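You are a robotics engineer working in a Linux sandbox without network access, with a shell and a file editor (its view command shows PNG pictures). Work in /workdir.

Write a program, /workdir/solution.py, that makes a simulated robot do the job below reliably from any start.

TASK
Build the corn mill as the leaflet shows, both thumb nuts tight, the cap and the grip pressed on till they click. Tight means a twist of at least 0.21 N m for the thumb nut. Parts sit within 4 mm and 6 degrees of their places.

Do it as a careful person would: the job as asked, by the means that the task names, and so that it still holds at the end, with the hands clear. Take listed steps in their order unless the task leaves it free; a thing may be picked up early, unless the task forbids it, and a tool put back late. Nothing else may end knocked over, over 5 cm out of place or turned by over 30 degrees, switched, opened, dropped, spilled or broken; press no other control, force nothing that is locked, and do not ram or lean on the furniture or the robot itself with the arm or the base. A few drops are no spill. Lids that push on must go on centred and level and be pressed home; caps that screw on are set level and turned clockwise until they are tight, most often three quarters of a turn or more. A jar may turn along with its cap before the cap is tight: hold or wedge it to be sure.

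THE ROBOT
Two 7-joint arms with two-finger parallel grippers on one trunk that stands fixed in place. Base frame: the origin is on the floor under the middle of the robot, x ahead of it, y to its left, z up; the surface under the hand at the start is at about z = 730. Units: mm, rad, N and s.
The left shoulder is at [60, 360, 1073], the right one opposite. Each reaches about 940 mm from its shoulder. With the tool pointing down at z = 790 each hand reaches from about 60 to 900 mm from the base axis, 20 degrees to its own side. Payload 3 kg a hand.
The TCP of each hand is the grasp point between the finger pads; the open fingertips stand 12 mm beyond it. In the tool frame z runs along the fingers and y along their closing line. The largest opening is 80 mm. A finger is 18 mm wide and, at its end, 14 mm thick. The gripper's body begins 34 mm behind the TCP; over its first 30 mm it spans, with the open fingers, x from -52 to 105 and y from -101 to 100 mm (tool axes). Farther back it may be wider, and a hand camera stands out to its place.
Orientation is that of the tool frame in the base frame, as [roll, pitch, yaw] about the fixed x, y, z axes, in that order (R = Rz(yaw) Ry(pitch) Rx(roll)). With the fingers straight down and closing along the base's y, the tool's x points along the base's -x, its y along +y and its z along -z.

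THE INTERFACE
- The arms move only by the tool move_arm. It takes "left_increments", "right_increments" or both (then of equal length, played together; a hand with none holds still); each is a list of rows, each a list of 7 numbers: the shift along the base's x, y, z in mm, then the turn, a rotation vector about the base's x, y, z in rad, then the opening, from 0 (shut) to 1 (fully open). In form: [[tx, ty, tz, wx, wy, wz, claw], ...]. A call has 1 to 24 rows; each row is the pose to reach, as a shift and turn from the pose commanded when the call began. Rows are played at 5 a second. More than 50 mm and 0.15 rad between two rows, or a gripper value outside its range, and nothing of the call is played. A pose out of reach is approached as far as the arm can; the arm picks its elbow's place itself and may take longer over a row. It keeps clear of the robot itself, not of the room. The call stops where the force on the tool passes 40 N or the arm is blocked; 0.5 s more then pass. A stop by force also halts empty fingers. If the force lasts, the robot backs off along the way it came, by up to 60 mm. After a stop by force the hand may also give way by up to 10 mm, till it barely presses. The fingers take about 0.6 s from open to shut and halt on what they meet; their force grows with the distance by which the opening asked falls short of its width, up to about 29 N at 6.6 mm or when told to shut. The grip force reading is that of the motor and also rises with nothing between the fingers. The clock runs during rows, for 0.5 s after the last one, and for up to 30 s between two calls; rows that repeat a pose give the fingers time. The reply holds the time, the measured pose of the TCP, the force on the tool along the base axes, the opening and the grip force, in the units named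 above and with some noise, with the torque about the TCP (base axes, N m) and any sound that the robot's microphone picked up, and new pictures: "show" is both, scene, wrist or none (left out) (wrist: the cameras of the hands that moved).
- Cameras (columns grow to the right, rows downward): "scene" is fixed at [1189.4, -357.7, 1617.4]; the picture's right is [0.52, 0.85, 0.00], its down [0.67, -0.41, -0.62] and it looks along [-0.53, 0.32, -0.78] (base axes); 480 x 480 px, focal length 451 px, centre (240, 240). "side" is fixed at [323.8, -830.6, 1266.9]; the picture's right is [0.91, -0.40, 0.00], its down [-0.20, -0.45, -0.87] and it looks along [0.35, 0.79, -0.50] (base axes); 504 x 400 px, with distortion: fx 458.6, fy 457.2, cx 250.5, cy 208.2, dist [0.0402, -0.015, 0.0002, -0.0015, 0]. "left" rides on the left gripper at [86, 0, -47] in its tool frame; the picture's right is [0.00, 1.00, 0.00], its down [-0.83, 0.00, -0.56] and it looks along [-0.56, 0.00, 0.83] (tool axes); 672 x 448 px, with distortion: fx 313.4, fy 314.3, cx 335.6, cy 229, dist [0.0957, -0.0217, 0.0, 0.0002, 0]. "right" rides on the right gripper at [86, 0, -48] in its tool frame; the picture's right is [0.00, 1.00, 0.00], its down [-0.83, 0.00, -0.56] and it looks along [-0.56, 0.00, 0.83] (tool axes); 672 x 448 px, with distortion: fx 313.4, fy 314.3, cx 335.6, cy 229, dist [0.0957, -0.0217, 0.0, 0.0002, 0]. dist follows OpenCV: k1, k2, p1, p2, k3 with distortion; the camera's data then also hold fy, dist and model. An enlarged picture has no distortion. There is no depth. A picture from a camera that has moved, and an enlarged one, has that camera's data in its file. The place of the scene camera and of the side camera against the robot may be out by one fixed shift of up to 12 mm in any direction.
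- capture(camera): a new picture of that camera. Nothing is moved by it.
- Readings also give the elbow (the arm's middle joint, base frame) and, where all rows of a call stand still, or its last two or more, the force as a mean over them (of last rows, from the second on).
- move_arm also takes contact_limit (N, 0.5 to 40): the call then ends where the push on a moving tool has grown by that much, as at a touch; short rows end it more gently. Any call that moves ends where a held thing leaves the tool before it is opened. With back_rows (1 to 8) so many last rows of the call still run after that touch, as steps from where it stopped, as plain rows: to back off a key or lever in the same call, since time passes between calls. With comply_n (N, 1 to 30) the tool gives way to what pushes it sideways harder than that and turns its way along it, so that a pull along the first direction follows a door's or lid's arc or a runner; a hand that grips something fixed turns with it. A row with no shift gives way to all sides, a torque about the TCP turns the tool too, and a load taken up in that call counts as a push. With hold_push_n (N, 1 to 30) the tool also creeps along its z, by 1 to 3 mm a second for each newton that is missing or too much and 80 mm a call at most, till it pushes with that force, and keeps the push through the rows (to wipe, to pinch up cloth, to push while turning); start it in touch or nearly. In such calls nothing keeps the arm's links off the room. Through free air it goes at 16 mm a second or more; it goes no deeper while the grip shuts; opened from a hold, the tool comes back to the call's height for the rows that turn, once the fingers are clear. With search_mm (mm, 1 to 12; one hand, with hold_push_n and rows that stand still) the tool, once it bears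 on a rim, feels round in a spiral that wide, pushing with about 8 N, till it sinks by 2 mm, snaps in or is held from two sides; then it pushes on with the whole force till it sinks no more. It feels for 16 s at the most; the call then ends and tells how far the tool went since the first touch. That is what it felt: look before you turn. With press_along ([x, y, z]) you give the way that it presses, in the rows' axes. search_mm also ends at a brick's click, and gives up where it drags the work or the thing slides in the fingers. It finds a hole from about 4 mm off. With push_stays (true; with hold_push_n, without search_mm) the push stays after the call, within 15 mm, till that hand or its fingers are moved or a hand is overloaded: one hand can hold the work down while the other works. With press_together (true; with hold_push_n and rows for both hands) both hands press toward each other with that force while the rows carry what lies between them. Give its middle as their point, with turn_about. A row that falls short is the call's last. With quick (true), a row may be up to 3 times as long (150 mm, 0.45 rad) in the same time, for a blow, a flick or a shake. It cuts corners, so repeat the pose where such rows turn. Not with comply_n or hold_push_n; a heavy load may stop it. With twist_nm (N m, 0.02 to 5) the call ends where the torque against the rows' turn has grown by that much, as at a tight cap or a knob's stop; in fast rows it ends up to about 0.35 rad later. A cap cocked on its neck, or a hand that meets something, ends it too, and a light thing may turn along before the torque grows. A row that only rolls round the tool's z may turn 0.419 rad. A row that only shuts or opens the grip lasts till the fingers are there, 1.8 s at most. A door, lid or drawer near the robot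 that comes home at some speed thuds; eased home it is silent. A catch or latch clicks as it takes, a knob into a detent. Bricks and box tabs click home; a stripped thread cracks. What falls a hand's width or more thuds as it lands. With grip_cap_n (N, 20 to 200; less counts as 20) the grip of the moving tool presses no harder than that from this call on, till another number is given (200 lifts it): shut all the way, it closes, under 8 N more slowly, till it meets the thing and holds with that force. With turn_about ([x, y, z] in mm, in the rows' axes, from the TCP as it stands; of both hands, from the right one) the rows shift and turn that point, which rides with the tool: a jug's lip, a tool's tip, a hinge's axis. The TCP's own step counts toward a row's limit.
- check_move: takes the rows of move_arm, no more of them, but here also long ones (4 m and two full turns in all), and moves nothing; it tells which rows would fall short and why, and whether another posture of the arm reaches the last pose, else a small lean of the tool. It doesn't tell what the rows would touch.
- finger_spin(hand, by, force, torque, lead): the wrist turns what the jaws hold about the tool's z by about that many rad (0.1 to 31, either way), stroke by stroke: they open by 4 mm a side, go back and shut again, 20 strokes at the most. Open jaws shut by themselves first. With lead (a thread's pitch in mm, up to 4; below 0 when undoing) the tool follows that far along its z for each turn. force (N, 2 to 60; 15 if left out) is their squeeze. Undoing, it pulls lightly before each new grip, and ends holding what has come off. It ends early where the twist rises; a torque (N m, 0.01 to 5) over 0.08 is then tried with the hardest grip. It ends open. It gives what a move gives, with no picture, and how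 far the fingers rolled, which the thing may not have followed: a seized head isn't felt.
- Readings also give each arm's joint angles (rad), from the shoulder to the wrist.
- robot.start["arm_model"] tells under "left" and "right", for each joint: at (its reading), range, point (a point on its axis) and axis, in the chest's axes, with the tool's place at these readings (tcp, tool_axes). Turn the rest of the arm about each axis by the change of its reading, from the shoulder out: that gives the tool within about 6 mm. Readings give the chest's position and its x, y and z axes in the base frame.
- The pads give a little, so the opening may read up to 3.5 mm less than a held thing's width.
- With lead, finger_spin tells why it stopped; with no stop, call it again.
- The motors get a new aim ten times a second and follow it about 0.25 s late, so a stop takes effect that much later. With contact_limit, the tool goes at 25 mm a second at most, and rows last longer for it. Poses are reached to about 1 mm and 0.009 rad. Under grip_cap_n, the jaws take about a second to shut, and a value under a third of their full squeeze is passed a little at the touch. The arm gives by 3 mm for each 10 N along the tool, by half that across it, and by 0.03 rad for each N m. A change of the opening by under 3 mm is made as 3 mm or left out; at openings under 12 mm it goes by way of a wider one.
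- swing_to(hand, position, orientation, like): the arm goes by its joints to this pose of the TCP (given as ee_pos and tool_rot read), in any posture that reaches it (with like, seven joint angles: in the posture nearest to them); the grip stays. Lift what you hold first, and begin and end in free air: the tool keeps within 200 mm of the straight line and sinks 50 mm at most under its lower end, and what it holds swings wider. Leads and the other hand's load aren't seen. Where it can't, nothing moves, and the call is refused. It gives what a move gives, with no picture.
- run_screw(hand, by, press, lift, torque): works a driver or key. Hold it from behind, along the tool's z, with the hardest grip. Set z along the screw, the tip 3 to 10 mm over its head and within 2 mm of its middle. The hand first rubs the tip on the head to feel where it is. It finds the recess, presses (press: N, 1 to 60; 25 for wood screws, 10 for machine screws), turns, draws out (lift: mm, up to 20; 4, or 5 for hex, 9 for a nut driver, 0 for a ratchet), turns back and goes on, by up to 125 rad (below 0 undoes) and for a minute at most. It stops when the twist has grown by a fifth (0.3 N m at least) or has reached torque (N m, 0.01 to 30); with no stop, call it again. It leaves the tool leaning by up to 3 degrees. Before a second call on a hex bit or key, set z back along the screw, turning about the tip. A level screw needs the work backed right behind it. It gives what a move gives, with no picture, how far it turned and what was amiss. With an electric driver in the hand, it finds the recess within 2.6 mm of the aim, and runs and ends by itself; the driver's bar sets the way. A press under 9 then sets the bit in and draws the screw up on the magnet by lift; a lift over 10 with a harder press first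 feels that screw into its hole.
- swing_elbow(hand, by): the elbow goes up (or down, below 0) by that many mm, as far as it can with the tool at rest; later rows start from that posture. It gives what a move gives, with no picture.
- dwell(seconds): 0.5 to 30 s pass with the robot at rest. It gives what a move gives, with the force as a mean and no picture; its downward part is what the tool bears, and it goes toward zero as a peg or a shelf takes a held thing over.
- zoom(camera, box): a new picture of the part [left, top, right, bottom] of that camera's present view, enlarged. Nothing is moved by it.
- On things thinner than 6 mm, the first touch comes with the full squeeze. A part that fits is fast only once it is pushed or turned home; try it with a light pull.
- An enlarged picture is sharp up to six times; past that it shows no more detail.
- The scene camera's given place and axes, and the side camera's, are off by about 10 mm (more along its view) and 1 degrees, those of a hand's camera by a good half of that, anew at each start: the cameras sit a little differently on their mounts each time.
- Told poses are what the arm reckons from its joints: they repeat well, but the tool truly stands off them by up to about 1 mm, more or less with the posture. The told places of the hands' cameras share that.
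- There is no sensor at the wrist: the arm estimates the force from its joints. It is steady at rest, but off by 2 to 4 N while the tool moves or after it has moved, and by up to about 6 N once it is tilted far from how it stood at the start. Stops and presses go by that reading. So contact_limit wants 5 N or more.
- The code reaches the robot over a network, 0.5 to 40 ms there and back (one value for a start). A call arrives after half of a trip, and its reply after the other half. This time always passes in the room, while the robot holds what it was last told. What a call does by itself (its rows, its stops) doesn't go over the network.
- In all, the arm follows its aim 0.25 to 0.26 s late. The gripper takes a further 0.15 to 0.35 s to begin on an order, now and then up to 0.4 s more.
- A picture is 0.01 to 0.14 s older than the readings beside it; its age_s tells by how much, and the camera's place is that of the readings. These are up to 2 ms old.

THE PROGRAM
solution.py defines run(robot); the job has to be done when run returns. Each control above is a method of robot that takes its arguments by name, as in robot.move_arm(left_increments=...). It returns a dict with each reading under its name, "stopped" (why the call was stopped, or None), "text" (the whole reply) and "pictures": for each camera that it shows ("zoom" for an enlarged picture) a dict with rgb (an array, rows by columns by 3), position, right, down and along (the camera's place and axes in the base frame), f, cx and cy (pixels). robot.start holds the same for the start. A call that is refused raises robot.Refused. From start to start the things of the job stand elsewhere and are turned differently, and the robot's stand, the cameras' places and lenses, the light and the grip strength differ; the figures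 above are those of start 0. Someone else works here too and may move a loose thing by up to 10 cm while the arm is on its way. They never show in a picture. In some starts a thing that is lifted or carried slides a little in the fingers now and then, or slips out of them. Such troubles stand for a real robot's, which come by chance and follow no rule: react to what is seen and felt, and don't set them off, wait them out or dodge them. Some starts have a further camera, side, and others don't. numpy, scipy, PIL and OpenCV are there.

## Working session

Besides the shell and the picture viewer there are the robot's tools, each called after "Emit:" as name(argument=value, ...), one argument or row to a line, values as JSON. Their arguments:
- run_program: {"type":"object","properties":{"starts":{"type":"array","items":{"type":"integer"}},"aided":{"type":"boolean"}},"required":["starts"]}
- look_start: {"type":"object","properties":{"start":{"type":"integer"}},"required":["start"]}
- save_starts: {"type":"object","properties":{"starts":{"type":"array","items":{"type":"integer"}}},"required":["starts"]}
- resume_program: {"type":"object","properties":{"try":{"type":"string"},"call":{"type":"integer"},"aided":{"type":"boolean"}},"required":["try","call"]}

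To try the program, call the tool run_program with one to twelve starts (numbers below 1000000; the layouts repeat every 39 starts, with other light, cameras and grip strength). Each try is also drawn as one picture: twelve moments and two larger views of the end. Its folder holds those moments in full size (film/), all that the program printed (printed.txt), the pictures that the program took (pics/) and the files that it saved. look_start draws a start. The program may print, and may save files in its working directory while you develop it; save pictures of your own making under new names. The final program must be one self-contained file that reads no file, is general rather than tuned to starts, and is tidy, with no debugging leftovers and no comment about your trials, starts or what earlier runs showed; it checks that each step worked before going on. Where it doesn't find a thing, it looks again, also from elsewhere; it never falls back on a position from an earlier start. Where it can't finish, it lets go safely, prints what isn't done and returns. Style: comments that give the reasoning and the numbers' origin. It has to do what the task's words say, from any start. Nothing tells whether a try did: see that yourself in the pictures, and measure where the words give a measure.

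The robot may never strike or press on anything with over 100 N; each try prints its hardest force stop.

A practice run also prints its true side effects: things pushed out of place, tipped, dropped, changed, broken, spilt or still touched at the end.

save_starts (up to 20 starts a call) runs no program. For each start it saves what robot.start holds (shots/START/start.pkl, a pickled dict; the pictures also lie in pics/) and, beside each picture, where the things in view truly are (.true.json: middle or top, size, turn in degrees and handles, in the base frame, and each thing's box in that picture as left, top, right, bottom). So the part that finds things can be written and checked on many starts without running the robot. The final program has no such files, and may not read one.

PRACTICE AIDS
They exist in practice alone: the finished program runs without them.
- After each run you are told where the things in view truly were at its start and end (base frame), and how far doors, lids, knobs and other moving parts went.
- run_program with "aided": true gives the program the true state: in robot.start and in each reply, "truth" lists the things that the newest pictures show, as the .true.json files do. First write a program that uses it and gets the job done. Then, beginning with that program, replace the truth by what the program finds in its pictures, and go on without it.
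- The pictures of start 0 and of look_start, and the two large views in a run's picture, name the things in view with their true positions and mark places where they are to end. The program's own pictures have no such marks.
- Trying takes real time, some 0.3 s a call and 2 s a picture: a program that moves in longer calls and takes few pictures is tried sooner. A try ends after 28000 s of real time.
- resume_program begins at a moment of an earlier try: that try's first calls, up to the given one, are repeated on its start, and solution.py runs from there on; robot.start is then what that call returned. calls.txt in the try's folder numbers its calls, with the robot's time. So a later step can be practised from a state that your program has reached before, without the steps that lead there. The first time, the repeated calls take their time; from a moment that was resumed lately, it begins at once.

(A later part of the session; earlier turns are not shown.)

```bash
cd /workdir && sed -n 1,360p src/i_build.py
```

```text
# ----------------------------------------------------------------------------------------------
# Getting about and looking
# ----------------------------------------------------------------------------------------------

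# Coloured and large things first: what is found is then left out of the search for the rest.
SEARCH_ORDER = ("bridge", "bed", "runner", "crank", "bush", "nut1", "nut2", "grip", "cap", "pan", "hopper", "shaft")
# The left hand's poses for a survey (x, y, z, yaw, forward pitch); the right hand's mirror them.
SURVEY = [(560, 330, 1090, 0.0, 0.3), (620, 300, 1070, 0.15, 0.0), (560, 170, 1060, 0.8, 0.15),
          (600, 330, 1050, -0.9, 0.1), (600, 60, 1080, 0.0, 0.35), (560, 90, 1050, -0.15, -0.25)]
# From one survey to the next the poses are shifted by these, to see past whatever hid a part.
SURVEY_SHIFTS = [(0, 0, 0), (70, -40, -20), (-90, -20, -10)]


class Observer:
    """Moves the hands about in free air and keeps the world up to date."""

    def __init__(self, robot):
        self.robot = robot
        self.arms = [Arm(robot, "left"), Arm(robot, "right")]
        self.world = World()
        self.planner = Planner(self.world, self.arms)
        self.shifts = itertools.cycle(SURVEY_SHIFTS)

    def go(self, arm, *goals, **options):
        stopped = arm.move(*goals, **options)
        if stopped:
            raise Trouble(stopped)

    def settle(self, arm, T):
        """Corrects the pose if it is off by more than the half millimetre by which the joints stick."""
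        for _ in range(2):
            if np.linalg.norm((arm.p - T[:3, 3]) * (1, 1, 0.5)) > 0.8 or np.linalg.norm(arm.T[:3, 2] - T[:3, 2]) > 0.009:
                self.go(arm, T, rest=1)
        if np.linalg.norm(arm.p - T[:3, 3]) > 3:
            raise Trouble(f"the {arm.side} hand does not get to its place")

    def follow(self, arm, *goals):
        """Goes through the goals, halting to mend the posture before the elbow strays or the arm nears the wall."""
        def strays(q):
            near = self.world.board is None or self.planner.link_gaps(arm, q, arm.held).min() < 15
            return arm.elbow_offset(q) > (30 if near else 70)

        poses = arm.path(*goals)
        while poses:
            count = next((k for k, q in enumerate(arm.postures(poses)) if k > 1 and strays(q)), len(poses))
            self.go(arm, *poses[:count], rest=int(count == len(poses)))
            poses = poses[count:]
            if poses:
                arm.straighten()

    def park(self, arm):
        home = shifted(arm.home, (0, -arm.sign * 90 * bool(arm.held), 0))  # the pan stands out 160 mm to the side
        if np.linalg.norm(arm.p - home[:3, 3]) > 20:
            self.follow(arm, *(self.planner.route(arm, home) if self.world.board is not None else [home]))
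            if abs(arm.q[2]) > 0.25:
                arm.straighten()

    def travel(self, arm, goal):
        """Takes a hand to a pose by a free way, with the other one parked, and lets it come to rest."""
        for other in self.arms:
            if other is not arm:
                self.park(other)
        self.follow(arm, *self.planner.route(arm, goal))

    def pictures(self, arm, shift):
        """One hand's pictures of its half of the work place."""
        for each in self.arms:
            self.park(each)
        views, middle = [arm.capture()], sum(each.home[1, 3] for each in self.arms) / 2
        for *place, yaw, pitch in SURVEY:
            axes = rot_z(arm.sign * yaw) @ rot((0, pitch, 0)) @ DOWN
            self.follow(arm, pose(np.add(place, shift) * (1, arm.sign, 1) + (0, middle, 0), axes))
            views.append(arm.capture())
        return views

    def first_look(self, shift):
        """Calibrates both cameras roughly and finds the base, the board and the leaflet. Returns the pictures."""
        world, views, places = self.world, [], []
        for arm in self.arms:
            arm.mount = np.eye(4)
            own = self.pictures(arm, shift)
            arm.mount, features = calibrate(own)
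            arm.white = white_of(own)
            for view in own:
                view.set_mount(arm.mount)
                view.white = arm.white
            views += own
            places.append(features)
        leaflet = fit_leaflet(np.vstack(places))
        world.fixtures = [leaflet] if leaflet else []
        if leaflet and world.find("base", views) > 0.4:
            world.poses["base"] = pose(np.r_[world.poses["base"][:2, 3], BOARD_Z], rot_z(heading(world.poses["base"])))
            world.find_board(views)
            for arm in self.arms:  # as far out of the other arm's way as the wall allows
                arm.home[1, 3] = world.board[1, 3] + arm.sign * 400
        return views

    def survey(self, wanted, in_mill=()):
        """Looks over the whole work place, from new places each time, till the wanted parts are found."""
        world = self.world
        loose = [name for name in SEARCH_ORDER if name not in world.built + [arm.held for arm in self.arms]]
        for shift in itertools.islice(self.shifts, len(SURVEY_SHIFTS)):
            if world.board is None:
                views = self.first_look(shift)
                if world.board is None:
                    continue
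            else:
                views = [view for arm in self.arms if not arm.held for view in self.pictures(arm, shift)]
                world.follow_mill(views)
            for name in loose:
                if name in world.poses:
                    world.confirm(name, views)
            for name in loose:
                if name not in world.poses:
                    world.find(name, views, in_mill if name in wanted else ())
            if all(name in world.poses for name in wanted if name in loose):
                return

    def calibrate_on_base(self, arm):
        """Corrects the camera's mount with the base as its target, seen from four sides."""
        world, views = self.world, []
        over = world.poses["base"][:3, 3] + UP * (STUD_TOP + 50)
        for turn in (0.9, -0.3, -1.5, -2.7):
            self.travel(arm, pose(over, tool_axes(arm.azimuth(over) + arm.sign * turn)))
            views.append(arm.capture())
        T, seen = best_fit(SHAPES["base"], [world.poses["base"]], views, world.things("base"), reach=4.0,
                           spread=(5, 5, 0.01, 1e-4, 1e-4, 0.1), remount=True)
        if seen < 0.6:
            raise Trouble("the base is not where it was")
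        world.poses["base"], arm.mount = T, views[0].mount

    def find_front(self):
        """Turns the base's pose so that -y is its lettered side, the one that faces the reader in the leaflet."""
        world, arm = self.world, self.arms[1]
        base = world.poses["base"] @ pose(R=rot_z(np.pi * (world.poses["base"][0, 1] < 0)))
        self.travel(arm, base @ pose((0, -170, 150), rot_z(np.pi / 2) @ rot((0, 0.2, 0)) @ DOWN))
        x, z = np.meshgrid(np.arange(-112, 112, 0.5), np.arange(6.0, 13.0))
        side = apply(base, np.stack([x, 0 * x - 60, z], -1))
        view = arm.zoom(side.reshape(-1, 3), 5.0)
        shade = np.log(sample(view.smooth, view.project(side))[..., 0] + 10)
        pattern = abs(shade - cv2.GaussianBlur(shade, (25, 1), 6))
        shown = visible(view, side.reshape(-1, 3), world.things("base")).reshape(x.shape)
        # The letters fill the middle 120 mm of that side; the rest of it is plain.
        letters, plain = (pattern[shown & where] for where in (abs(x) < 55, abs(x) > 68))
        away = min(len(letters), len(plain)) > 100 and np.median(letters) < 2 * np.median(plain)
        world.poses["base"] = base @ pose(R=rot_z(np.pi * away))

    def look_at(self, arm, shape, starts, hiding, margin=8.0, **options):
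        """Fits a shape, expected at one of the starts, to an enlarged picture: its pose and the quality."""
        view = arm.zoom(np.vstack([apply(T, shape.hull) for T in starts]), margin)
        return best_fit(shape, starts, [view], hiding, **options)

    def hiding(self, arm, *but, tool=None):
        """What may hide a thing from an arm's camera, the part in its fingers included."""
        held = [(shape_of(arm.held), (arm.T if tool is None else tool) @ arm.hold)] if arm.held else []
        return self.world.things(arm.held, *but) + held

    def is_seen(self, arm, name):
        """Tells whether the camera sees a part where it was."""
        T = self.world.poses[name]
        return self.look_at(arm, shape_of(name), [T], self.hiding(arm, name), spread=(1, 1, 0.5, 0.01, 0.01, 0.01))[1] > 0.6

    def look_at_loose(self, arm, name):
        """Measures a loose part from close by, whichever way it lies."""
        world, shape, T = self.world, shape_of(name), self.world.poses[name]
        view, others = arm.zoom(apply(T, shape.hull), 15.0), world.things(name)

        def refit(start, tipping=(0.1, 0.1)):
            return best_fit(shape, [start], [view], others, reach=5.0, spread=(4, 4, 2, *tipping, 0.1), axes=start[:3, :3])

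        found = refit(T)
        if found[1] < GOOD:
            again = world.lie(name, [view], GOOD, apply(T, shape.middle), bearing(name, T), world.level(name))
            found = again if again[1] > found[1] + 0.04 else found
        T, seen = found
        if seen < SEEN:
            world.absent.append((name, world.poses.pop(name)[:3, 3]))
            raise Trouble(f"the {name} is not where it was")
        if name == "bridge" and abs(T[2, 1]) < 0.26:  # it cannot lie slightly rolled, but may look so
            T, _ = refit(T @ turned(np.eye(4), rot((-np.arcsin(T[2, 1]), 0, 0)), shape.middle), (1e-3, 0.1))
        elif 4 < tilt(T) < 15 and name != "shaft":  # a slight tilt has to fit better than none
            level, as_level = refit(tipped_to(name, T, 0), (1e-3, 1e-3))
            T = level if as_level > seen - 0.02 else T
        if is_reversed(name, T, view):
            T, _ = refit(T @ turned(np.eye(4), rot((np.pi, 0, 0)), shape.middle))
        world.poses[name] = world.grounded(name, T, view.eye)

    def inspect(self, name):
        """Measures a part with an upright hand, from where one of its ends shows best. Returns the arm."""
        shape, T, best = shape_of(name), self.world.poses[name], (-np.inf, None, None)
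        middle = apply(T, shape.middle)
        for arm, turn in itertools.product(self.arms, np.arange(-2.5, 2.6, 0.5)):
            axes = tool_axes(arm.middle_yaw(middle) + turn)
            P = self.planner.clear(arm, pose(middle + axes @ (50, 0, -90), axes))  # the camera looks down at 45 degrees
            q = arm.solve(P)
            if q is not None and min(self.planner.room(arm, P), self.planner.link_gaps(arm, q).min()) > 10:
                lens = arm.lens_at(P)
                merit = (share_shown(lens, shape, T, self.world.things(name)) + abs(unit(lens.eye - middle) @ T[:3, 2])
                         - 0.03 * abs(wrap(yaw_and_lean(axes)[0] - arm.azimuth(middle))) + arm.sign * middle[1] / 2000)
                best = max(best, (merit, arm, P), key=lambda entry: entry[0])
        _, arm, P = best
        if arm:
            arm.opening = 60.0
            self.travel(arm, P)
            self.look_at_loose(arm, name)
        return arm

    def look_in_hand(self, arm):
        """Measures how the part sits in the fingers. It may have slid down or swung about the closing
        line; the many-sided walls also turn as the pads close on them."""
        name, axes = arm.held, arm.T[:3, :3]
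        T, pinch = arm.T @ arm.hold, apply(arm.T, (0, 0, 6))
        twists = np.arange(-4, 5) * {"pan": 0.035, "hopper": 0.035, "crank": 0.07, "bridge": 0.08}.get(name, 0)
        about = T[:3, 0 if name == "bridge" else 2]
        changes = sorted(set(itertools.product((0, 4, 8), (0, -0.12, 0.12, -0.24, 0.24), twists)),
                         key=lambda change: np.abs(change) @ (0.02, 1, 0.5))
        starts = [shifted(turned(T, rot(swing * axes[:, 1]) @ rot(twist * about), pinch), -drop * UP)
                  for drop, swing, twist in changes]
        view = arm.zoom(apply(T, shape_of(name).hull), 12.0)
        T, seen = best_fit(shape_of(name), starts, [view], [], spread=(2, 1.5, 3, 0.04, 0.1, 0.08), axes=axes,
                           pivot=apply(inv(T), pinch))
        if seen < SEEN:
            raise Trouble(f"the {name} is not seen in the fingers")
        arm.hold = inv(arm.T) @ T


# ----------------------------------------------------------------------------------------------
# Building the mill
# ----------------------------------------------------------------------------------------------

# The leaflet's steps. For each part: what takes it, and the heights of its foot over the foot of
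# the base where it first meets that, where the fingers let go of it, and where it is home.
# The bridge is let go early, since the shaft would meet the palm; the nuts stop on their threads,
# the cap and the grip on their catches.
Step = collections.namedtuple("Step", "onto first free home")
STEPS = {"pan": Step("peg", 40, 19, 19), "bed": Step("peg", 52, 40, 40), "runner": Step("bed", 82, 62, 62),
         "hopper": Step("runner", 104, 84, 84), "shaft": Step("bed", 82, 52, 52), "bridge": Step("posts", 162, 147, 140),
         "nut1": Step("post", 162, 157, 150), "nut2": Step("post", 162, 157, 150), "bush": Step("shaft", 193, 141, 141),
         "crank": Step("shaft", 193, 160, 160), "cap": Step("shaft", 193, 184, 183), "grip": Step("crank", 200, 176, 170)}
# How far each of those may be from where it was last seen (mm, rad), about its foot.
PLAY = {"shaft": (0.5, 0.5, 0.3, 0.02, 0.02, 1e-4), "crank": (1, 1, 0.5, 0.02, 0.02, 0.1), "posts": (1, 1, 0.3, 1e-4, 1e-4, 0.005)}
PITCH = 1.25  # of the studs' thread, M8
TWISTS = (0.32, 0.27, 0.25)  # N m, try by try: well over the 0.21 asked for, if the fingers can hold that
TOUCH = 7.0  # N: well over the 2 to 4 N by which the force reading wanders
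TRIES = 8


def report(trouble):
    print(f"{type(trouble).__name__}: {trouble}")


class Builder(Observer):
    def __init__(self, robot):
        super().__init__(robot)
        self.last_plan = None
        self.doubts = []  # what was done but could not be confirmed

    def seat(self, name, height=None):
        """The pose that a part has in the mill, at home or at another height."""
        x, y, turn = {"nut1": (-STUD_X, 0, 0), "nut2": (STUD_X, 0, 0), "crank": (0, 0, -np.pi / 2),
                      "grip": (0, -PIN_X, 0)}.get(name, (0, 0, 0))
        return self.world.poses["base"] @ pose((x, y, height or STEPS[name].home), rot_z(turn))

    def goal(self, name):
        return self.seat(name, STEPS[name].free)

    def height(self, T):
        return T[2, 3] - self.world.poses["base"][2, 3]

    # Taking a part and letting it go

    def sighting(self, name, part, tool):
        """A pose with the tool's axes from which the camera sees all of the part."""
        shape = shape_of(name)
        along = apply(inv(tool), apply(part, shape.middle))[2]
        return backed(tool, max(40.0, 55 + 0.6 * min(shape.radius, 85) - along))

    def pick(self, plan):
        """Takes a part. Returns False, with empty fingers, if it lies otherwise than the plan assumed."""
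        world, name, arm, (hold, grasp, width, _) = self.world, plan.name, plan.arm, plan.grasp
        self.last_plan, arm.opening = plan, width + SPARE
        self.travel(arm, self.sighting(name, plan.pick, plan.pick @ grasp))
        self.look_at_loose(arm, name)
        part = nearest_spin(name, world.poses[name], plan.pick)
        tool = part @ grasp
        change = inv(plan.pick @ grasp) @ tool
        if np.linalg.norm(change[:3, 3]) > 8 or np.linalg.norm(rotvec(change[:3, :3])) > 0.08:
            return False
        if arm.move(backed(tool, 30), tool, contact_limit=10, rest=1) and np.linalg.norm(arm.p - tool[:3, 3]) > 2.5:
            raise Trouble(f"the hand met something on its way to the {name}")
        self.settle(arm, tool)
        arm.set_opening(0)
        if not max(width - 4.5, 0.5) < arm.gap < width + 2.5:
            raise Trouble(f"the fingers closed to {arm.gap:.1f} mm on the {name}")
        self.last_plan = plan._replace(pick=part)
        del world.poses[name]
        arm.held, arm.hold, arm.held_width = name, inv(hold), arm.gap
        if arm.move(shifted(arm.T, 35 * UP), contact_limit=25):  # no part weighs more than 10 N
            world.poses[name], arm.held = part, None
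            raise Trouble(f"the {name} is stuck")
        return True

    def release(self, arm):
        """Opens the fingers and draws the hand up till its camera sees the part."""
        name, T = arm.held, arm.T @ arm.hold
        self.world.poses[name], arm.held = T, None
        arm.set_opening(arm.gap + SPARE)
        self.go(arm, shifted(arm.T, UP * np.linalg.norm((self.sighting(name, T, arm.T) - arm.T)[:3, 3])), step=25.0, rest=1)

    def set_down(self, arm, spot):
        """Lets the held part down at a place till it touches, and lets go."""
        name = arm.held
        self.travel(arm, shifted(spot, 25 * UP) @ inv(arm.hold))
        with contextlib.suppress(Trouble):  # unseen, it is put down by touch alone
            self.look_in_hand(arm)
        tool = nearest_spin(name, spot, arm.T @ arm.hold) @ inv(arm.hold)
        self.go(arm, shifted(tool, 12 * UP), rest=1)
        arm.move(shifted(tool, -4 * UP), contact_limit=TOUCH)
        self.release(arm)

    def plan_in_turn(self, name, T):
        """The plan for a part at T as it will be when the parts before it are in the mill."""
        later = copy.copy(self.world)
        later.poses = dict(later.poses, **{part: self.seat(part) for part in itertools.takewhile(name.__ne__, STEPS)})
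        return Planner(later, self.arms, margin=4.0).plan(name, T, self.goal(name))

    def plan_aside(self, name):
        """The plan that lays a part where it can be built in from, or at least nearer to upright."""
        T, second = self.world.poses[name], None
        spots = list(self.planner.spots(name))
        for (_, settled), plan in zip(spots, self.planner.plans(name, T, [spot for spot, _ in spots])):
            if plan and self.plan_in_turn(name, settled):
                return plan
            if plan and tilt(settled) < tilt(T) + 5:
                second = second or plan
        return second

    def plan_room(self, name):
        """The plan that lays a part aside, or else its nearest neighbour, which may be what blocks it."""
        world = self.world
        loose = [other for other in world.poses if other not in (name, "shaft", *world.built)]
        gaps = world.room(apply(world.poses[name], shape_of(name).hull), [(shape_of(other), world.poses[other]) for other in loose])
        near = [other for gap, other in sorted(zip(gaps.min(1), loose)) if gap < 60]
        return next(filter(None, map(self.plan_aside, [name, *near])), None)

    def lay_aside(self, plan):
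        if self.pick(plan):
            self.set_down(plan.arm, plan.place)
            if tilt(plan.place) > 6:
                self.inspect(plan.name)

    def make_reachable(self, name):
        """Lays a part aside while there is room, if the growing mill would get in the hand's way."""
        for _ in range(5):
            T = self.world.poses.get(name)
            if T is None or np.linalg.norm((T - self.world.poses["base"])[:2, 3]) > 280 or self.plan_in_turn(name, T):
                return
            plan = self.plan_room(name)
            if plan:
                self.lay_aside(plan)
```

```bash
cd /workdir && sed -n 360,700p src/i_build.py; cat z_debug.py
```

```text
                self.lay_aside(plan)
            else:
                self.inspect(name)

    def fetch(self, name):
        """Takes a part for the mill, by way of other places if it has to be turned first. Returns the plan."""
        if name not in self.world.poses:
            raise Trouble(f"the {name} is not found")
        look = tilt(self.world.poses[name]) > 6
        for _ in range(7):
            if look:
                self.inspect(name)
            before = self.world.poses[name]
            plan = self.planner.plan(name, before, self.goal(name))
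            if plan and self.pick(plan):
                return plan
            aside = not plan and self.plan_room(name)
            if aside:
                self.lay_aside(aside)
            elif look and not plan:
                break
            look = not (plan or aside) or tilt(self.world.poses[name]) > tilt(before) + 30
        raise Trouble(f"there is no way to take the {name}")

    # Putting it in

    def receiver(self, name):
        """The shape and the pose of what takes a part."""
        onto = STEPS[name].onto
        foot = shifted(self.seat(name), -UP * STEPS[name].home)
        return SHAPES[onto], self.world.poses.get(onto, foot)

    def lookout(self, arm, tool):
        """The free pose near tool from which the camera sees most of the receiver, past the held part."""
        onto, best = STEPS[arm.held].onto, (-1.0, tool)
        shape, T = self.receiver(arm.held)
        if leaning(tool) > 0.45:  # a camera that looks from the side cannot tell how far off a thing is
            tool = arm.upright(tool)
        # The bridge hides both posts unless it is turned across them.
        for x, y, turn in itertools.product((0, -25, -50), (0, -45, 45), (-0.6, 0.6) if onto == "posts" else (0,)):
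            P = shifted(turned(tool, rot_z(turn), tool[:3, 3]), tool[:3, :3] @ (x, y, 0) * (1, 1, 0))
            P = self.planner.clear(arm, P)
            merit = share_shown(arm.lens_at(P), shape, T, self.hiding(arm, onto, "base", tool=P))
            merit *= 1 - np.linalg.norm(P[:3, 3] - tool[:3, 3]) / 350
            if merit > best[0] and arm.solve(P) is not None:
                best = (merit, P)
        return best[1]

    def look_at_mill(self, arm):
        """Measures the base, then the receiver. Returns the pose in which the held part meets it."""
        world, name = self.world, arm.held
        onto = STEPS[name].onto
        T, base_seen = self.look_at(arm, SHAPES["base"], [world.poses["base"]], self.hiding(arm, "base"),
                                    spread=(1.5, 1.5, 0.5, 1e-4, 1e-4, 0.01))
        if base_seen > SEEN:
            world.move_mill(T)
        shape, expected = self.receiver(name)
        T, seen = self.look_at(arm, shape, [expected], self.hiding(arm, onto, "base"), pivot=np.zeros(3),
                               spread=PLAY.get(onto, (1, 1, 0.3, 1e-3, 1e-3, 1e-4)))
        if seen < SEEN:  # little shows of some receivers; then it has to do that the rest of the mill is in place
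            if base_seen < 0.6 and not any(self.is_seen(arm, part) for part in world.built[:-4:-1]):
                raise Trouble("the mill is not where it was")
            T = expected
        if onto in world.poses:
            world.poses[onto] = T
        entry = self.seat(name, STEPS[name].first)
        entry[:2, 3] = apply(T, (PIN_X * (onto == "crank"), 0, entry[2, 3] - T[2, 3]))[:2]
        if name == "bridge":
            entry[:3, :3] = T[:3, :3]
        return entry

    def lower(self, arm, entry):
        """Brings the held part over its entry and lets it down till it touches."""
        name, step, lean = arm.held, STEPS[arm.held], leaning(arm.T)
        self.travel(arm, shifted(entry, 18 * UP) @ inv(arm.hold))
        if abs(leaning(arm.T) - lean) > 0.3:  # its weight now pulls another way
            self.look_in_hand(arm)
        entry = nearest_spin(name, entry, arm.T @ arm.hold)
        tool = entry @ inv(arm.hold)
        self.go(arm, shifted(tool, 8 * UP), rest=1)
        self.settle(arm, shifted(tool, 8 * UP))
        way = [shifted(tool, (step.free - step.first - 3 * (name != "bridge")) * UP)]
        if name == "bush":  # the shaft leans till the bush takes it along to the middle of the bridge
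            across = (self.world.poses["bridge"] - entry)[:3, 3] * (1, 1, 0)
            way = [shifted(tool, -12 * UP), shifted(tool, across - 30 * UP), shifted(way[0], across)]
        arm.move(*way, contact_limit=TOUCH)

    def is_down(self, arm):
        """Tells whether the held part is as deep as it should be; it may have slid in the fingers."""
        def short():
            return self.height(arm.T @ arm.hold) - STEPS[arm.held].free

        if abs(short()) > 2:
            self.look_in_hand(arm)
        return short() < 2

    def feel_in(self, arm):
        """Feels for the way in from where the held part stands on a rim."""
        name, start = arm.held, arm.T
        if name not in BY_THE_WALL:
            arm.play([start] * 3, hold_push_n=10, search_mm=3, press_along=[0, 0, -1])
            return
        # Under a lasting push these would tip out of the fingers, so they are tried at points round about.
        depth = self.height(start @ arm.hold) - STEPS[name].free
        for turn in np.pi * np.array([0, 1, 0.5, 1.5]):
            tool = shifted(start, rot_z(turn) @ (1.5, 0, 0))
            self.go(arm, shifted(arm.T, 6 * UP), shifted(tool, 5 * UP), rest=1)
            arm.move(shifted(tool, -(depth + 3) * UP), contact_limit=TOUCH)
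            if start[2, 3] - arm.p[2] > 4:
                return

    def insert(self, arm, plan):
        name = arm.held
        axes = (plan.place @ plan.grasp.T)[:3, :3]

        def as_planned(T):
            """The same pose of the part, spun so that the tool stands as the plan has it."""
            return nearest_spin(name, T, pose(R=axes) @ arm.hold)

        for tries in range(3):
            self.travel(arm, self.lookout(arm, as_planned(self.seat(name, STEPS[name].first + 15)) @ inv(arm.hold)))
            self.look_in_hand(arm)
            self.lower(arm, as_planned(self.look_at_mill(arm)))
            if self.is_down(arm):
                return
            if tries:  # a second look has not helped
                self.feel_in(arm)
                if self.is_down(arm):
                    return
        raise Trouble(f"the {name} does not go on")

    def measure_in_mill(self, arm, name):
        """Measures a part that was let go in the mill, at whatever height it has stuck. Returns its height."""
        world, step = self.world, STEPS[name]
        T = pose(world.poses[name][:3, 3], rot_z(heading(world.poses[name])))
        expected = min(self.height(T), step.free) if name != "bridge" else step.home
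        heights = sorted(np.arange(step.home, step.first + 1, 3.0), key=lambda height: abs(height - expected))
        starts = [shifted(T, UP * (height - self.height(T))) for height in heights]
        T, seen = self.look_at(arm, shape_of(name), starts, world.things(name), spread=(2, 2, 3, 0.015, 0.015, 0.05))
        if seen < SEEN:
            raise Trouble(f"the {name} is not seen in its place")
        world.poses[name] = T
        return self.height(T)

    def come_over(self, arm, name, height, turning=False):
        """Brings the upright tool down on a part's axis, till the TCP is so high over its foot. The elbow
        swings as the wrist turns; so for turning, both start from their middle."""
        point = apply(self.world.poses[name], (0, 0, height))
        tool = arm.upright(pose(point, tool_axes(arm.middle_yaw(point)) if turning else arm.T[:3, :3]))
        self.follow(arm, raised(tool, max(arm.p[2], tool[2, 3] + 30)))
        if turning and arm.elbow_offset(arm.q) > 15:
            arm.straighten()
        self.go(arm, shifted(tool, 25 * UP), rest=1)
        return arm.move(tool, contact_limit=TOUCH, rest=1)

    def run_down(self, arm, name):
        """Turns a nut down to the bridge with long strokes of the wrist, and a little further."""
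        stroke, wide = 4.5, PINCH["nut"][0] + 8  # the last joint's range is 5.7 rad
        to_go = (self.height(self.world.poses[name]) - STEPS[name].home) / PITCH * 2 * np.pi + 3
        end = arm.middle_yaw(arm.p) - stroke / 2
        turn = max(arm.wrist_yaw(yaw_and_lean(arm.T[:3, :3])[0], arm.p) - end, 0)
        while True:
            arm.roll(-turn, 0)
            to_go -= turn
            if to_go <= 0:
                break
            sink = min(turn, max(to_go + turn - 3, 0)) * PITCH / (2 * np.pi)
            turn = min(stroke, to_go + 1)
            arm.roll(turn, wide, sink)
        arm.set_opening(wide)

    def tighten(self, arm, name):
        for torque in TWISTS:
            arm.opening = PINCH["nut"][0] + SPARE
            if self.come_over(arm, name, 16, turning=True):
                raise Trouble(f"the hand met something on its way to the {name}")
            self.run_down(arm, name)
            if self.measure_in_mill(arm, name) < STEPS[name].home + 1.5:
                reply = arm.read(self.robot.finger_spin(hand=arm.side, by=2, force=60, torque=torque, lead=PITCH))
                arm.opening = arm.gap
                if "torque asked for" in reply["text"]:
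                    return
        raise Trouble(f"the {name} does not get tight")

    def press(self, arm, name):
        """Presses the cap or the grip with the shut fingertips till it clicks. A push fit takes up to 24 N."""
        for force in (26, 30, 30):
            arm.set_opening(0)
            self.come_over(arm, name, shape_of(name).hull[:, 2].max() + 8)
            arm.play([arm.T] * 8, hold_push_n=force)
            self.go(arm, shifted(arm.T, 30 * UP), step=15.0)
            arm.set_opening(45)
            home = self.measure_in_mill(arm, name) < STEPS[name].home + 1.5
            if home and any(each.clicks for each in self.arms):
                return
        if not home:
            raise Trouble(f"the {name} does not go home")
        self.doubts.append(f"the {name} is down, but no click was heard")

    def look_over(self, arm, name):
        """Measures a part in the mill from right above it. Returns where it is in the base's frame."""
        arm.opening = PINCH[name][0] + SPARE
        point = apply(self.world.poses[name], (0, 0, 80))
        self.travel(arm, arm.upright(pose(point, arm.T[:3, :3])))
        self.measure_in_mill(arm, name)
        return apply(inv(self.world.poses["base"]), self.world.poses[name][:3, 3])

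    def nudge(self, arm, name, change):
        """Pinches a part in the mill, gently moves it by a change of its pose, and lets go."""
        self.come_over(arm, name, PINCH[name][3] + 12)
        arm.set_opening(0)
        arm.move(change @ arm.T, contact_limit=10, rest=1)
        arm.set_opening(arm.gap + SPARE)
        self.world.poses[name] = change @ self.world.poses[name]

    def true_up(self, arm):
        """Pressing on the grip leans the shaft by its play and may turn the crank; this undoes both."""
        base = self.world.poses["base"]
        x, y, _ = self.look_over(arm, "cap")
        self.nudge(arm, "cap", pose(base[:3, :3] @ (-x, 1 - y, 0)))  # a millimetre too far, as it springs back
        # The crank droops by its own play, which moves the grip by 2 of the 4 mm allowed; 0.035 rad is 2 more.
        for allowed in (0.02, 0.025, 0.035, 0.035):
            x, y, _ = self.look_over(arm, "grip")
            turn = np.arctan2(-x, -y)
            if abs(turn) < allowed:
                return
            self.nudge(arm, "grip", turned(np.eye(4), rot_z(turn), base[:3, 3]))
        raise Trouble("the crank does not stay square to the bridge")

    def is_on(self, name):
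        """Tells whether a part stands on its place and needs at most to be screwed or pressed home."""
        T, step = self.world.poses.get(name), STEPS[name]
        if T is None or tilt(T) > 6 or not -4 < self.height(T) - step.home < 2.5 + (name != "bridge") * (step.free - step.home):
            return False
        axis = apply(self.world.poses["crank"], (PIN_X, 0, 0)) if name == "grip" else self.seat(name)[:3, 3]
        return np.linalg.norm((T[:3, 3] - axis)[:2]) < 4

    def build_in(self, name):
        arm = self.inspect(name) if self.is_on(name) else None
        if not (arm and self.is_on(name)):
            plan = self.fetch(name)
            arm = plan.arm
            self.insert(arm, plan)
            self.release(arm)
            self.measure_in_mill(arm, name)
            if not self.is_on(name):
                raise Trouble(f"the {name} is not on its place")
        if kind(name) == "nut":
            self.tighten(arm, name)
        elif name in ("cap", "grip"):
            self.press(arm, name)
        if name == "grip":
            self.true_up(arm)
        self.world.built.append(name)
        for each in self.arms:
            each.clicks = 0

    # The whole job

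    def prepare(self):
        world = self.world
        world.board, world.poses = None, {}
        self.survey(STEPS)
        if world.board is None:
            raise Trouble("the base is not found")
        if "shaft" in world.poses:
            world.fixtures.append((SOCKET, world.poses["shaft"]))
        for arm in self.arms:
            self.calibrate_on_base(arm)
        self.find_front()

    def withdraw(self):
        """Frees both hands of whatever they touch, and parks them, the lower one first."""
        for arm in sorted(self.arms, key=lambda arm: arm.p[2]):
            if not arm.held:
                arm.set_opening(max(arm.opening, arm.gap + SPARE * (arm.squeeze > 5)))
            self.park(arm)

    def put_back(self):
        for arm in self.arms:
            if arm.held:
                self.set_down(arm, self.last_plan.pick)

    def take_stock(self, name):
        """After a trouble: finds out where everything is now, and empties the fingers."""
        plan, step = self.last_plan, STEPS[name]
        if plan:
            self.planner.shunned += [(plan.arm, plan.pick @ plan.grasp.taking), (plan.arm, plan.place @ plan.grasp.T)]
        self.survey([name], [self.seat(name, height) for height in np.arange(step.home, step.first + 8, 8.0)])
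        self.put_back()

    def attempt(self, step, *name):
        """Carries out a step, and begins it again after any trouble."""
        for tries in range(1, TRIES + 1):
            try:
                if tries > 1:
                    self.withdraw()
                    for part in name:
                        self.take_stock(part)
                return step(*name)
            except Exception as trouble:  # a refused call or a fit that breaks down is met like any other trouble
                report(trouble)
        raise Trouble(f"given up after {TRIES} tries")

    def build(self):
        self.attempt(self.prepare)
        for step in (self.make_reachable, self.build_in):
            for name in STEPS:
                self.attempt(step, name)

    def finish(self):
        """Leaves the hands empty and clear of everything, as far as that can be done, and reports."""
        for action in (self.withdraw, self.put_back, self.withdraw):
            try:
                action()
            except Exception as trouble:
                report(trouble)
        missing = [name for name in STEPS if name not in self.world.built]
        print("Not done: " + ", ".join(missing) if missing else "The corn mill is built.", *self.doubts, sep="\n")


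def run(robot):
    builder = Builder(robot)
    try:
        builder.build()
    except Trouble as trouble:
        report(trouble)
    builder.finish()


# ---- development only ----
import pickle, time, os, sys, traceback
np.set_printoptions(suppress=True, precision=2, linewidth=200)
DBG = dict(n=0, t0=time.time(), calls=0, fits=[], last=None)
MOVES = open('moves.log', 'w')
LOG = open('log.txt', 'w')
def P(*a): print('[%3d %3.0fs]' % (DBG['calls'], time.time() - DBG['t0']), *a, flush=True, file=LOG)
def dstr(A, B, mid=(0, 0, 0)):
    return 'd=%s r=%s' % (apply(B, mid) - apply(A, mid), np.degrees(rotvec(B[:3, :3] @ A[:3, :3].T)).round(1))
class Rob:
    def __init__(s, r): s.r = r; s.start = r.start; s.Refused = r.Refused
    def __getattr__(s, k):
        f = getattr(s.r, k)
        def g(**kw):
            if time.time() - DBG['t0'] > DBG.get('limit', 2700): raise KeyboardInterrupt
            rep = f(**kw); DBG['calls'] += 1; DBG['last'] = rep
            o = {a: b for a, b in kw.items() if 'increments' not in a and a not in ('position', 'orientation', 'like')}
            if k not in ('capture', 'zoom'):
                side = kw.get('hand') or ('left' if 'left_increments' in kw else 'right')
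                extra = [l for l in rep['text'].split('\n') if not l.startswith(('left_', 'right_', 'time', 'chest', 'left joints', 'right joints')) and l.strip()]
                rows = kw.get(side + '_increments', [[9] * 7])
                MOVES.write('%d %s %s rows %d last %s | p %s rot %s q %s elbow %s F %s gap %s t %s\n' % (DBG['calls'], k, side[0], len(rows), np.array(rows[-1]), rep[side + '_ee_pos'], rep[side + '_tool_rot'], rep[side + '_joint angles'], rep[side + '_elbow'], rep[side + '_ft_force'], rep[side + '_finger_gap'], rep['time'])); MOVES.flush()
                if o or extra or rep["stopped"]:
                    P('   ', k, side[0], o, 'p', np.array(rep[side + '_ee_pos']), 'F', rep[side + '_ft_force'], 'M', rep[side + '_torque'], 'gap', rep[side + '_finger_gap'], ' | '.join(extra).replace('the force on the tool changed by as much as was asked; the commanded pose now lies on the row\'s line, as far along as the tool got', 'TOUCH')[:420])
            return rep
        return g
def slim(v):
    d = {k: x for k, x in v.__dict__.items() if k not in ('free', 'smooth', 'tensor')}
    d['rgb'] = cv2.imencode('.jpg', d['rgb'], [1, 97])[1]; return d
_best = best_fit
def best_fit(shape, starts, views, others, *a, **k):
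    t = time.time(); R, q = _best(shape, starts, views, others, *a, **k)
    who = sys._getframe(1).f_code.co_name
    if who not in ('lie', 'confirm') or who == 'lie' and len(views) == 1:
        names = {id(s): n for n, s in SHAPES.items()}; name = names.get(id(shape), '?'); who = sys._getframe(2).f_code.co_name if who == 'look_at' else who
        DBG['n'] += 1; v = views[-1]; T = starts[0]
        P('  fit', DBG['n'], who, name, 'at', R[:3, 3].round(1), 'tilt %.1f' % tilt(R), dstr(T, R), 'q %.2f' % q, '%.1fs' % (time.time() - t) if time.time() - t > 1 else '')
        im = (255 * (v.rgb[..., ::-1] / 255.) ** .7).astype(np.uint8).copy()
        for u in model_edges(v, shape, R, others)[1]: cv2.circle(im, tuple((u * 8).astype(int).tolist()), 10, (255, 0, 255), -1, cv2.LINE_AA, 3)
        im = im[::-1, ::-1].copy(); cv2.putText(im, '%d %s %s %.2f' % (DBG['n'], who, name, q), (5, 28), 0, 1, (0, 255, 255), 2)
        cv2.imwrite('fit_%03d.jpg' % DBG['n'], im)
        DBG['fits'].append(dict(n=DBG['n'], who=who, name=name, starts=starts, T0=T, T=R, views=[slim(v) for v in views], a=a, k=k, others=[(names[id(s)], X) for s, X in others if id(s) in names]))
    return R, q
def traced(cls, name, show=None):
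    f = getattr(cls, name)
    def g(s, *a, **k):
        t = time.time()
        try: r = f(s, *a, **k)
        except Trouble as e:
            P('TROUBLE in', name, e); raise
        if show: P(name, show(s, r, *a), '%.1fs' % (time.time() - t))
        return r
    setattr(cls, name, g)
def showplan(r):
    if r is None: return 'NONE'
    o = lambda T: '%s yaw %.0f lean %.0f' % (T[:3, 3].round(), np.degrees(yaw_and_lean(T[:3, :3])[0]), np.degrees(np.linalg.norm(yaw_and_lean(T[:3, :3])[1])))
    return '%s %s cost %.2f pick %s place %s' % (r.name, r.arm.side, r.cost, o(r.pick @ r.grasp.taking), o(r.place @ r.grasp.T))
traced(Planner, 'plan', lambda s, r, name, *a: name + ' ' + showplan(r))
traced(Builder, 'plan_room', lambda s, r, name: name + ' ' + showplan(r))
traced(Observer, 'inspect', lambda s, r, name: '%s %s t%.0f' % (name, r and r.side, tilt(s.world.poses[name])))
traced(World, 'follow_mill', lambda s, r, *a: 'q %.2f %s' % (r, s.poses['base'][:3, 3]))
traced(World, 'find', lambda s, r, name, *a: '%s q%.2f %s' % (name, r, '%s t%.0f' % (apply(s.poses[name], shape_of(name).middle).round(), tilt(s.poses[name])) if name in s.poses else 'NONE'))
traced(Observer, 'calibrate_on_base', lambda s, r, arm: '%s %s' % (arm.mount[:3, 3], np.degrees(rotvec(arm.mount[:3, :3]))))
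traced(Observer, 'first_look', lambda s, r, *a: ' '.join('%s %s' % (arm.mount[:3, 3], np.degrees(rotvec(arm.mount[:3, :3]))) for arm in s.arms))
traced(Observer, 'look_in_hand', lambda s, r, arm: 'hold %s %s' % (arm.hold[:3, 3], arm.hold[:3, 2].round(3)))
traced(Observer, 'find_front', lambda s, r: 'heading %.1f' % np.degrees(heading(s.world.poses['base'])))
traced(Builder, 'look_over', lambda s, r, arm, name: '%s %s' % (name, r))
traced(Builder, 'lower', lambda s, r, arm, e: 'foot h %.1f off %s' % (s.height(arm.T @ arm.hold), (arm.T @ arm.hold - e)[:2, 3]))
traced(Builder, 'measure_in_mill', lambda s, r, arm, name: '%s h %.1f (home %s)' % (name, r, STEPS[name].home))
_pictures = Observer.pictures
def pictures(s, arm, shift):
    vs = _pictures(s, arm, shift); DBG.setdefault('survey', []).append((DBG['calls'], arm.side, vs)); return vs
Observer.pictures = pictures
_pick = Builder.pick
def save_state(s, name):
    st = dict(poses=s.world.poses, board=s.world.board, fixtures=[((f.solids[0].low, f.solids[0].high) if f is not SOCKET else None, T) for f, T in s.world.fixtures],
              built=s.world.built, arms=[dict(mount=x.mount, white=x.white, opening=x.opening, held=x.held, hold=x.hold, held_width=x.held_width, home=x.home) for x in s.arms], start={k: v for k, v in s.robot.start.items() if k != 'pictures'},
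              pictures={k: s.robot.start['pictures'][k] for k in ('left', 'right')}, calls=DBG['calls'], extra={})
    pickle.dump(st, open('state_%03d_%s.pkl' % (DBG['calls'], name), 'wb'))
def pick(s, plan):
    P('==== pick', showplan(plan)); save_state(s, plan.name)
    return _pick(s, plan)
_stock = Builder.take_stock
def take_stock(s, name):
    P('==== take_stock', name); save_state(s, 'stock_' + name)
    return _stock(s, name)
Builder.take_stock = take_stock
Builder.pick = pick
def restore(robot, path):
    st = pickle.load(open(path, 'rb')); robot.start = dict(st['start'], pictures=st['pictures']); B = Builder(robot); DBG['calls'] = st['calls']
    if 'leaflet' in st: st['fixtures'] = [(st['leaflet'][:2], st['leaflet'][2])]; st['built'] = ['base'] + st['built']
    B.world.poses, B.world.board, B.world.built = st['poses'], st['board'], st['built']; B.__dict__.update(st['extra'])
    B.world.fixtures = [(Shape(Box('paper', *zip(*f))) if f else SOCKET, T) for f, T in st['fixtures']]
    rep = robot.dwell(seconds=0.5)
    for x, d in zip(B.arms, st['arms']): x.__dict__.update(d); x.read(rep)
    return B
def report(t):
    P(type(t).__name__ + ':', t); print(DBG['calls'], str(t)[:70])
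    if not isinstance(t, Trouble): P(''.join(traceback.format_exception(t)[-4:]))
_run = run
def run(robot):
    DBG['t0'] = time.time(); robot = Rob(robot)
    try: main(robot)
    except KeyboardInterrupt: print('TIME LIMIT')
    except Exception: traceback.print_exc(file=sys.stdout)
    finally:
        pickle.dump(DBG['fits'], open('fits.pkl', 'wb')); pickle.dump([(c, sd, [slim(v) for v in vs]) for c, sd, vs in DBG.get('survey', [])], open('survey.pkl', 'wb')); P('end', time.strftime('%H:%M:%S'))
def main(robot): _run(robot)
```

```bash
cd /workdir && cat dev.py lg.sh ed.py build.sh; ls runs | tail -20; cat src/e_fit.py
```

```text
import glob,pickle
exec(''.join(open(f).read() for f in sorted(glob.glob('src/[a-z]_*.py'))))
from tools_m import truth,montage
np.set_printoptions(suppress=True,precision=2,linewidth=200)
def mkview(d):
    v=View.__new__(View); v.__dict__.update({k:x for k,x in d.items() if k not in('free','smooth','tensor')}); v.mount=inv(v.told)@v.T; return v
def draw(v,shape,T,others=(),gam=.7):
    im=(255*(v.rgb[...,::-1]/255.)**gam).astype(np.uint8).copy()
    for u in model_edges(v,shape,T,others)[1]: cv2.circle(im,tuple((u*8).astype(int).tolist()),8,(255,0,255),-1,cv2.LINE_AA,3)
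    return im
NAMES={'mill base':'base','masa pan':'pan','bed stone':'bed','runner stone':'runner','corn hopper':'hopper','feed shaft':'shaft','mill bridge':'bridge','red nylon bush':'bush','mill crank':'crank','thumb nut':'nut','black shaft cap':'cap','wooden grip':'grip'}
def true_poses(s):
    out=[]
    for t in truth(s):
        n=NAMES.get(t['name'])
        if n:
            R=rot_z(np.radians(t['yaw']-(90 if n=='crank' else 0))); out.append((n,pose(np.array(t['centre'])-R@SHAPES[n].middle,R),t['tilt']))
    return out
def unslim(d):
    d=dict(d); d['rgb']=cv2.imdecode(d['rgb'],1); return mkview(d)
class Rb: Refused=type('Refused',(Exception,),{})
def offline(path):
    st=pickle.load(open(path,'rb')); r=Rb(); r.start=dict(st['start'],pictures=st['pictures']); B=Builder(r)
    if 'leaflet' in st: st['fixtures'] = [(st['leaflet'][:2], st['leaflet'][2])]; st['built'] = ['base'] + st['built']
    B.world.poses, B.world.board, B.world.built = st['poses'], st['board'], st['built']
    B.world.fixtures = [(Shape(Box('paper', *zip(*f))) if f else SOCKET, T) for f, T in st['fixtures']]
    for a,d in zip(B.arms,st['arms']): a.__dict__.update(d); a.T=a.home; a.p=a.T[:3,3]
    return B
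#!/bin/bash
# lg.sh RUN [from] [to] : condensed log
grep -v -E "^\[.*\]     (move_arm . \{'contact_limit': (10|25)\} p .* gap [0-9.]+ $|dwell)" $(ls runs/$1/log.txt runs/$1/printed.txt 2>/dev/null | head -1) | grep -v -E "^\[.*\] (look_in_hand hold|measure_in_mill)" | sed -E 's/ +/ /g; s/\[ /[/g; s/ M \[[^]]*\]//; s/ [0-9.]+s$//' | cut -c1-${W:-190} | sed -n "${2:-1},${3:-400}p"
def sub(f,a,b,n=1):
    f=f if '/' in f or f.endswith('.py') else __import__('glob').glob('src/%s_*.py'%f)[0]
    s=open(f).read(); assert s.count(a)>=1,(f,a); open(f,'w').write(s.replace(a,b,n))
def between(f,a,b,new):
    f=f if '/' in f or f.endswith('.py') else __import__('glob').glob('src/%s_*.py'%f)[0]
    s=open(f).read(); i=s.index(a); j=s.index(b,i+1) if b else len(s); open(f,'w').write(s[:i]+new+s[j:])
#!/bin/bash
# usage: build.sh [extra.py]  -> solution.py
cat src/[a-z]_*.py "$@" > solution.py && python3 -m py_compile solution.py && wc -l solution.py
026_start2
026_start26
026_start4
026_start8
027_start4
028_start8
029_start0
029_start12
029_start14
029_start21
029_start26
029_start4
030_start11
030_start14
030_start16
030_start21
030_start29
030_start3
030_start33
030_start34
# Qualities of a fit in an enlarged picture: a right one has 0.7 to 0.99, a wrong one mostly under 0.4.
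SEEN, GOOD = 0.45, 0.85


def visible(view, points, things):
    keep = view.shows(view.project(points)) & ((points - view.eye) @ view.T[:3, 2] > 20)
    keep[keep] = ~hidden(things, view.eye, points[keep])
    return keep


def model_edges(view, shape, T, others):
    """The visible edge points of a shape: in its own frame, as pixels, and their normals there."""
    local, tangents = shape.edges(apply(inv(T), view.eye))
    keep = visible(view, apply(T, local), [(shape, T), *others])
    local, tangents = local[keep], tangents[keep]
    pixels = view.project(apply(T, local))
    along = unit(view.project(apply(T, local + 0.1 * tangents)) - pixels)
    return local, pixels, along[:, ::-1] * [-1, 1]


def share_shown(view, shape, T, others):
    """The share of a shape's edges that a camera sees; the shape itself hides about half of them."""
    return len(model_edges(view, shape, T, others)[0]) / len(shape.edges(apply(inv(T), view.eye))[0])


def nearest_edges(view, pixels, normals, reach):
    """Looks across each model edge, up to reach pixels either way. Returns the offset of the
    best step in colour there and its weight, from 0 (none) to 1 (a clear step)."""
    pitch = max(0.5, reach / 14)
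    span = max(1, round(1.3 / pitch))
    count = int(reach / pitch) + span + 2
    offsets = np.arange(-count, count + 1) * pitch
    across = pixels[:, None] + offsets[:, None] * normals[:, None]
    along = normals[:, None, ::-1] * [-1, 1]
    profile = sum(sample(view.smooth, across + k * along) for k in (-3, -1.5, 0, 1.5, 3)) / 5
    step = np.linalg.norm(profile[:, 2 * span:] - profile[:, :-2 * span], axis=2)
    # Divided by the brightness, an edge is as strong in shade as in light.
    contrast = (step / (profile[:, span:-span].mean(2) + 25))[:, 1:-1]
    offsets = offsets[span + 1:-span - 1]
    peak = (step[:, 1:-1] >= step[:, :-2]) & (step[:, 1:-1] > step[:, 2:])
    weight = np.clip((contrast - 0.03) / 0.1, 0, 1) * peak
    merit = weight * np.sqrt(np.minimum(contrast, 0.4)) * np.exp(-1.2 * (offsets / reach) ** 2)
    rows, best = np.arange(len(step)), merit.argmax(1)
    before, top, after = (step[rows, best + k] for k in range(3))
    fine = np.clip(0.5 * (before - after) / np.minimum(before - 2 * top + after, -1e-6), -0.5, 0.5)
    return offsets[best] + fine * pitch, weight[rows, best]


def fit(shape, T, views, others=(), reach=3.0, spread=(5, 5, 5, 0.2, 0.2, 0.2), axes=np.eye(3), pivot=None,
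        remount=False):
    """Moves a shape from T till its edges lie on those of the pictures, looking first reach mm far
    and then ever nearer. Spread tells how far it is likely to be from T, along and about the axes
    (mm, rad) through the pivot, a point of the shape. With remount, the mount of the camera that
    took the views is corrected as well."""
    prior, mount = T, views[0].mount
    pivot = shape.middle if pivot is None else pivot
    weigh = np.kron(np.eye(2), axes) / spread
    stiffness = np.zeros((12, 12))
    stiffness[:6, :6] = weigh @ weigh.T
    stiffness[6:, 6:] = np.diag(1 / np.square([2, 2, 2, 0.003, 0.003, 0.003]))  # what calibrate leaves open
    size = 12 if remount else 6
    for reach in np.geomspace(reach, 0.4, 5).repeat(2):
        middle, back = apply(T, pivot), inv(views[0].mount) @ mount
        H = stiffness.copy()
        g = stiffness @ np.r_[apply(prior, pivot) - middle, rotvec(prior[:3, :3] @ T[:3, :3].T),
                              back[:3, 3], rotvec(back[:3, :3])]
        for view in views:
            local, pixels, normals = model_edges(view, shape, T, others)
            if len(local) < 6:
                continue
            scale, points, R = view.scale(apply(T, shape.middle)), apply(T, local), view.T[:3, :3]
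            within = max(reach * scale, 2.5)
            offsets, weights = nearest_edges(view, pixels, normals, within)
            shift = np.stack([((view.project(points + e) - pixels) * normals).sum(1) * 10 for e in np.eye(3) / 10], 1)
            J = np.c_[shift, np.cross(points - middle, shift), -shift @ R, -np.cross(points - view.eye, shift) @ R]
            # Errors of neighbouring points go together, so a picture counts as 60 points at the most.
            weights = weights / (1 + (2.5 * offsets / within) ** 2) ** 2
            weights = weights * min(1, 60 / len(local)) / (0.5 + 0.1 * scale) ** 2
            H += J.T @ (J * weights[:, None])
            g += J.T @ (weights * offsets)
        step = np.linalg.solve(H[:size, :size], g[:size])
        T = shifted(turned(T, rot(step[3:6]), middle), step[:3])
        for view in views if remount else ():
            view.set_mount(view.mount @ pose(step[6:9], rot(step[9:])))
    return T


def quality(shape, T, views, others=()):
    """From 0 to 1: the share of the expected edges that is there, times that of the expected paint."""
    edges, paints = [], {colour: [] for colour in PAINTS}
    for view in views:
        local, pixels, normals = model_edges(view, shape, T, others)
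        if len(local) < 6:
            continue
        tolerance = 1.0 + 0.2 * view.scale(apply(T, shape.middle))
        offsets, weights = nearest_edges(view, pixels, normals, 2 * tolerance)
        edges.extend(np.sqrt(weights) * np.exp(-0.5 * (offsets / tolerance) ** 2))
        skin = apply(T, shape.skin)
        seen = visible(view, skin, [(shape, T), *others])
        for colour in PAINTS:
            chosen = seen & (shape.skin_colour == colour)
            if chosen.any():
                paints[colour].extend(view.paint(colour, view.project(skin[chosen])[None])[0])
    if len(edges) < 15:
        return 0.0
    return np.mean(edges) * min([1.0] + [np.mean(shares) + 0.2 for shares in paints.values() if len(shares) > 8])


def best_fit(shape, starts, views, others, enough=GOOD, **options):
    """Fits a shape from one start after the other till it fits well. Returns the best pose and its quality."""
    best = (None, -1.0)
    for T in starts:
        T = fit(shape, T, views, others, **options)
        best = max(best, (T, quality(shape, T, views, others)), key=lambda pair: pair[1])
        if best[1] > enough:
            break
    return best


def square(half, step):
    """Level shifts on a grid."""
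    ticks = np.arange(-(half // step), half // step + 1) * step
    return np.array([(x, y, 0.0) for x in ticks for y in ticks])


def slide(shape, T, views, others, shifts):
    """Tries a shape at each of the shifts. Returns the pose whose edges show best, and that score."""
    total, count = np.zeros(len(shifts)), np.zeros(len(shifts))
    for view in views:
        local, _, normals = model_edges(view, shape, T, others)
        if len(local) < 6:
            continue
        thin = len(local) // 70 + 1
        pixels = view.project(apply(T, local[::thin]) + shifts[:, None])
        xx, xy, yy = np.moveaxis(sample(view.tensor, pixels), -1, 0)
        nx, ny = normals[::thin].T
        across = np.maximum(xx * nx * nx + 2 * xy * nx * ny + yy * ny * ny, 0)
        # An edge is a change across the expected line and none along it; texture has both.
        strength = np.clip((np.sqrt(across) - np.sqrt(np.maximum(xx + yy - across, 0))) / 0.04, 0, 1)
        shown = view.shows(pixels)
        total += (strength * shown).sum(1)
        count += shown.sum(1)
    score = total / (count + 30)
    return shifted(T, shifts[score.argmax()]), score.max()
```

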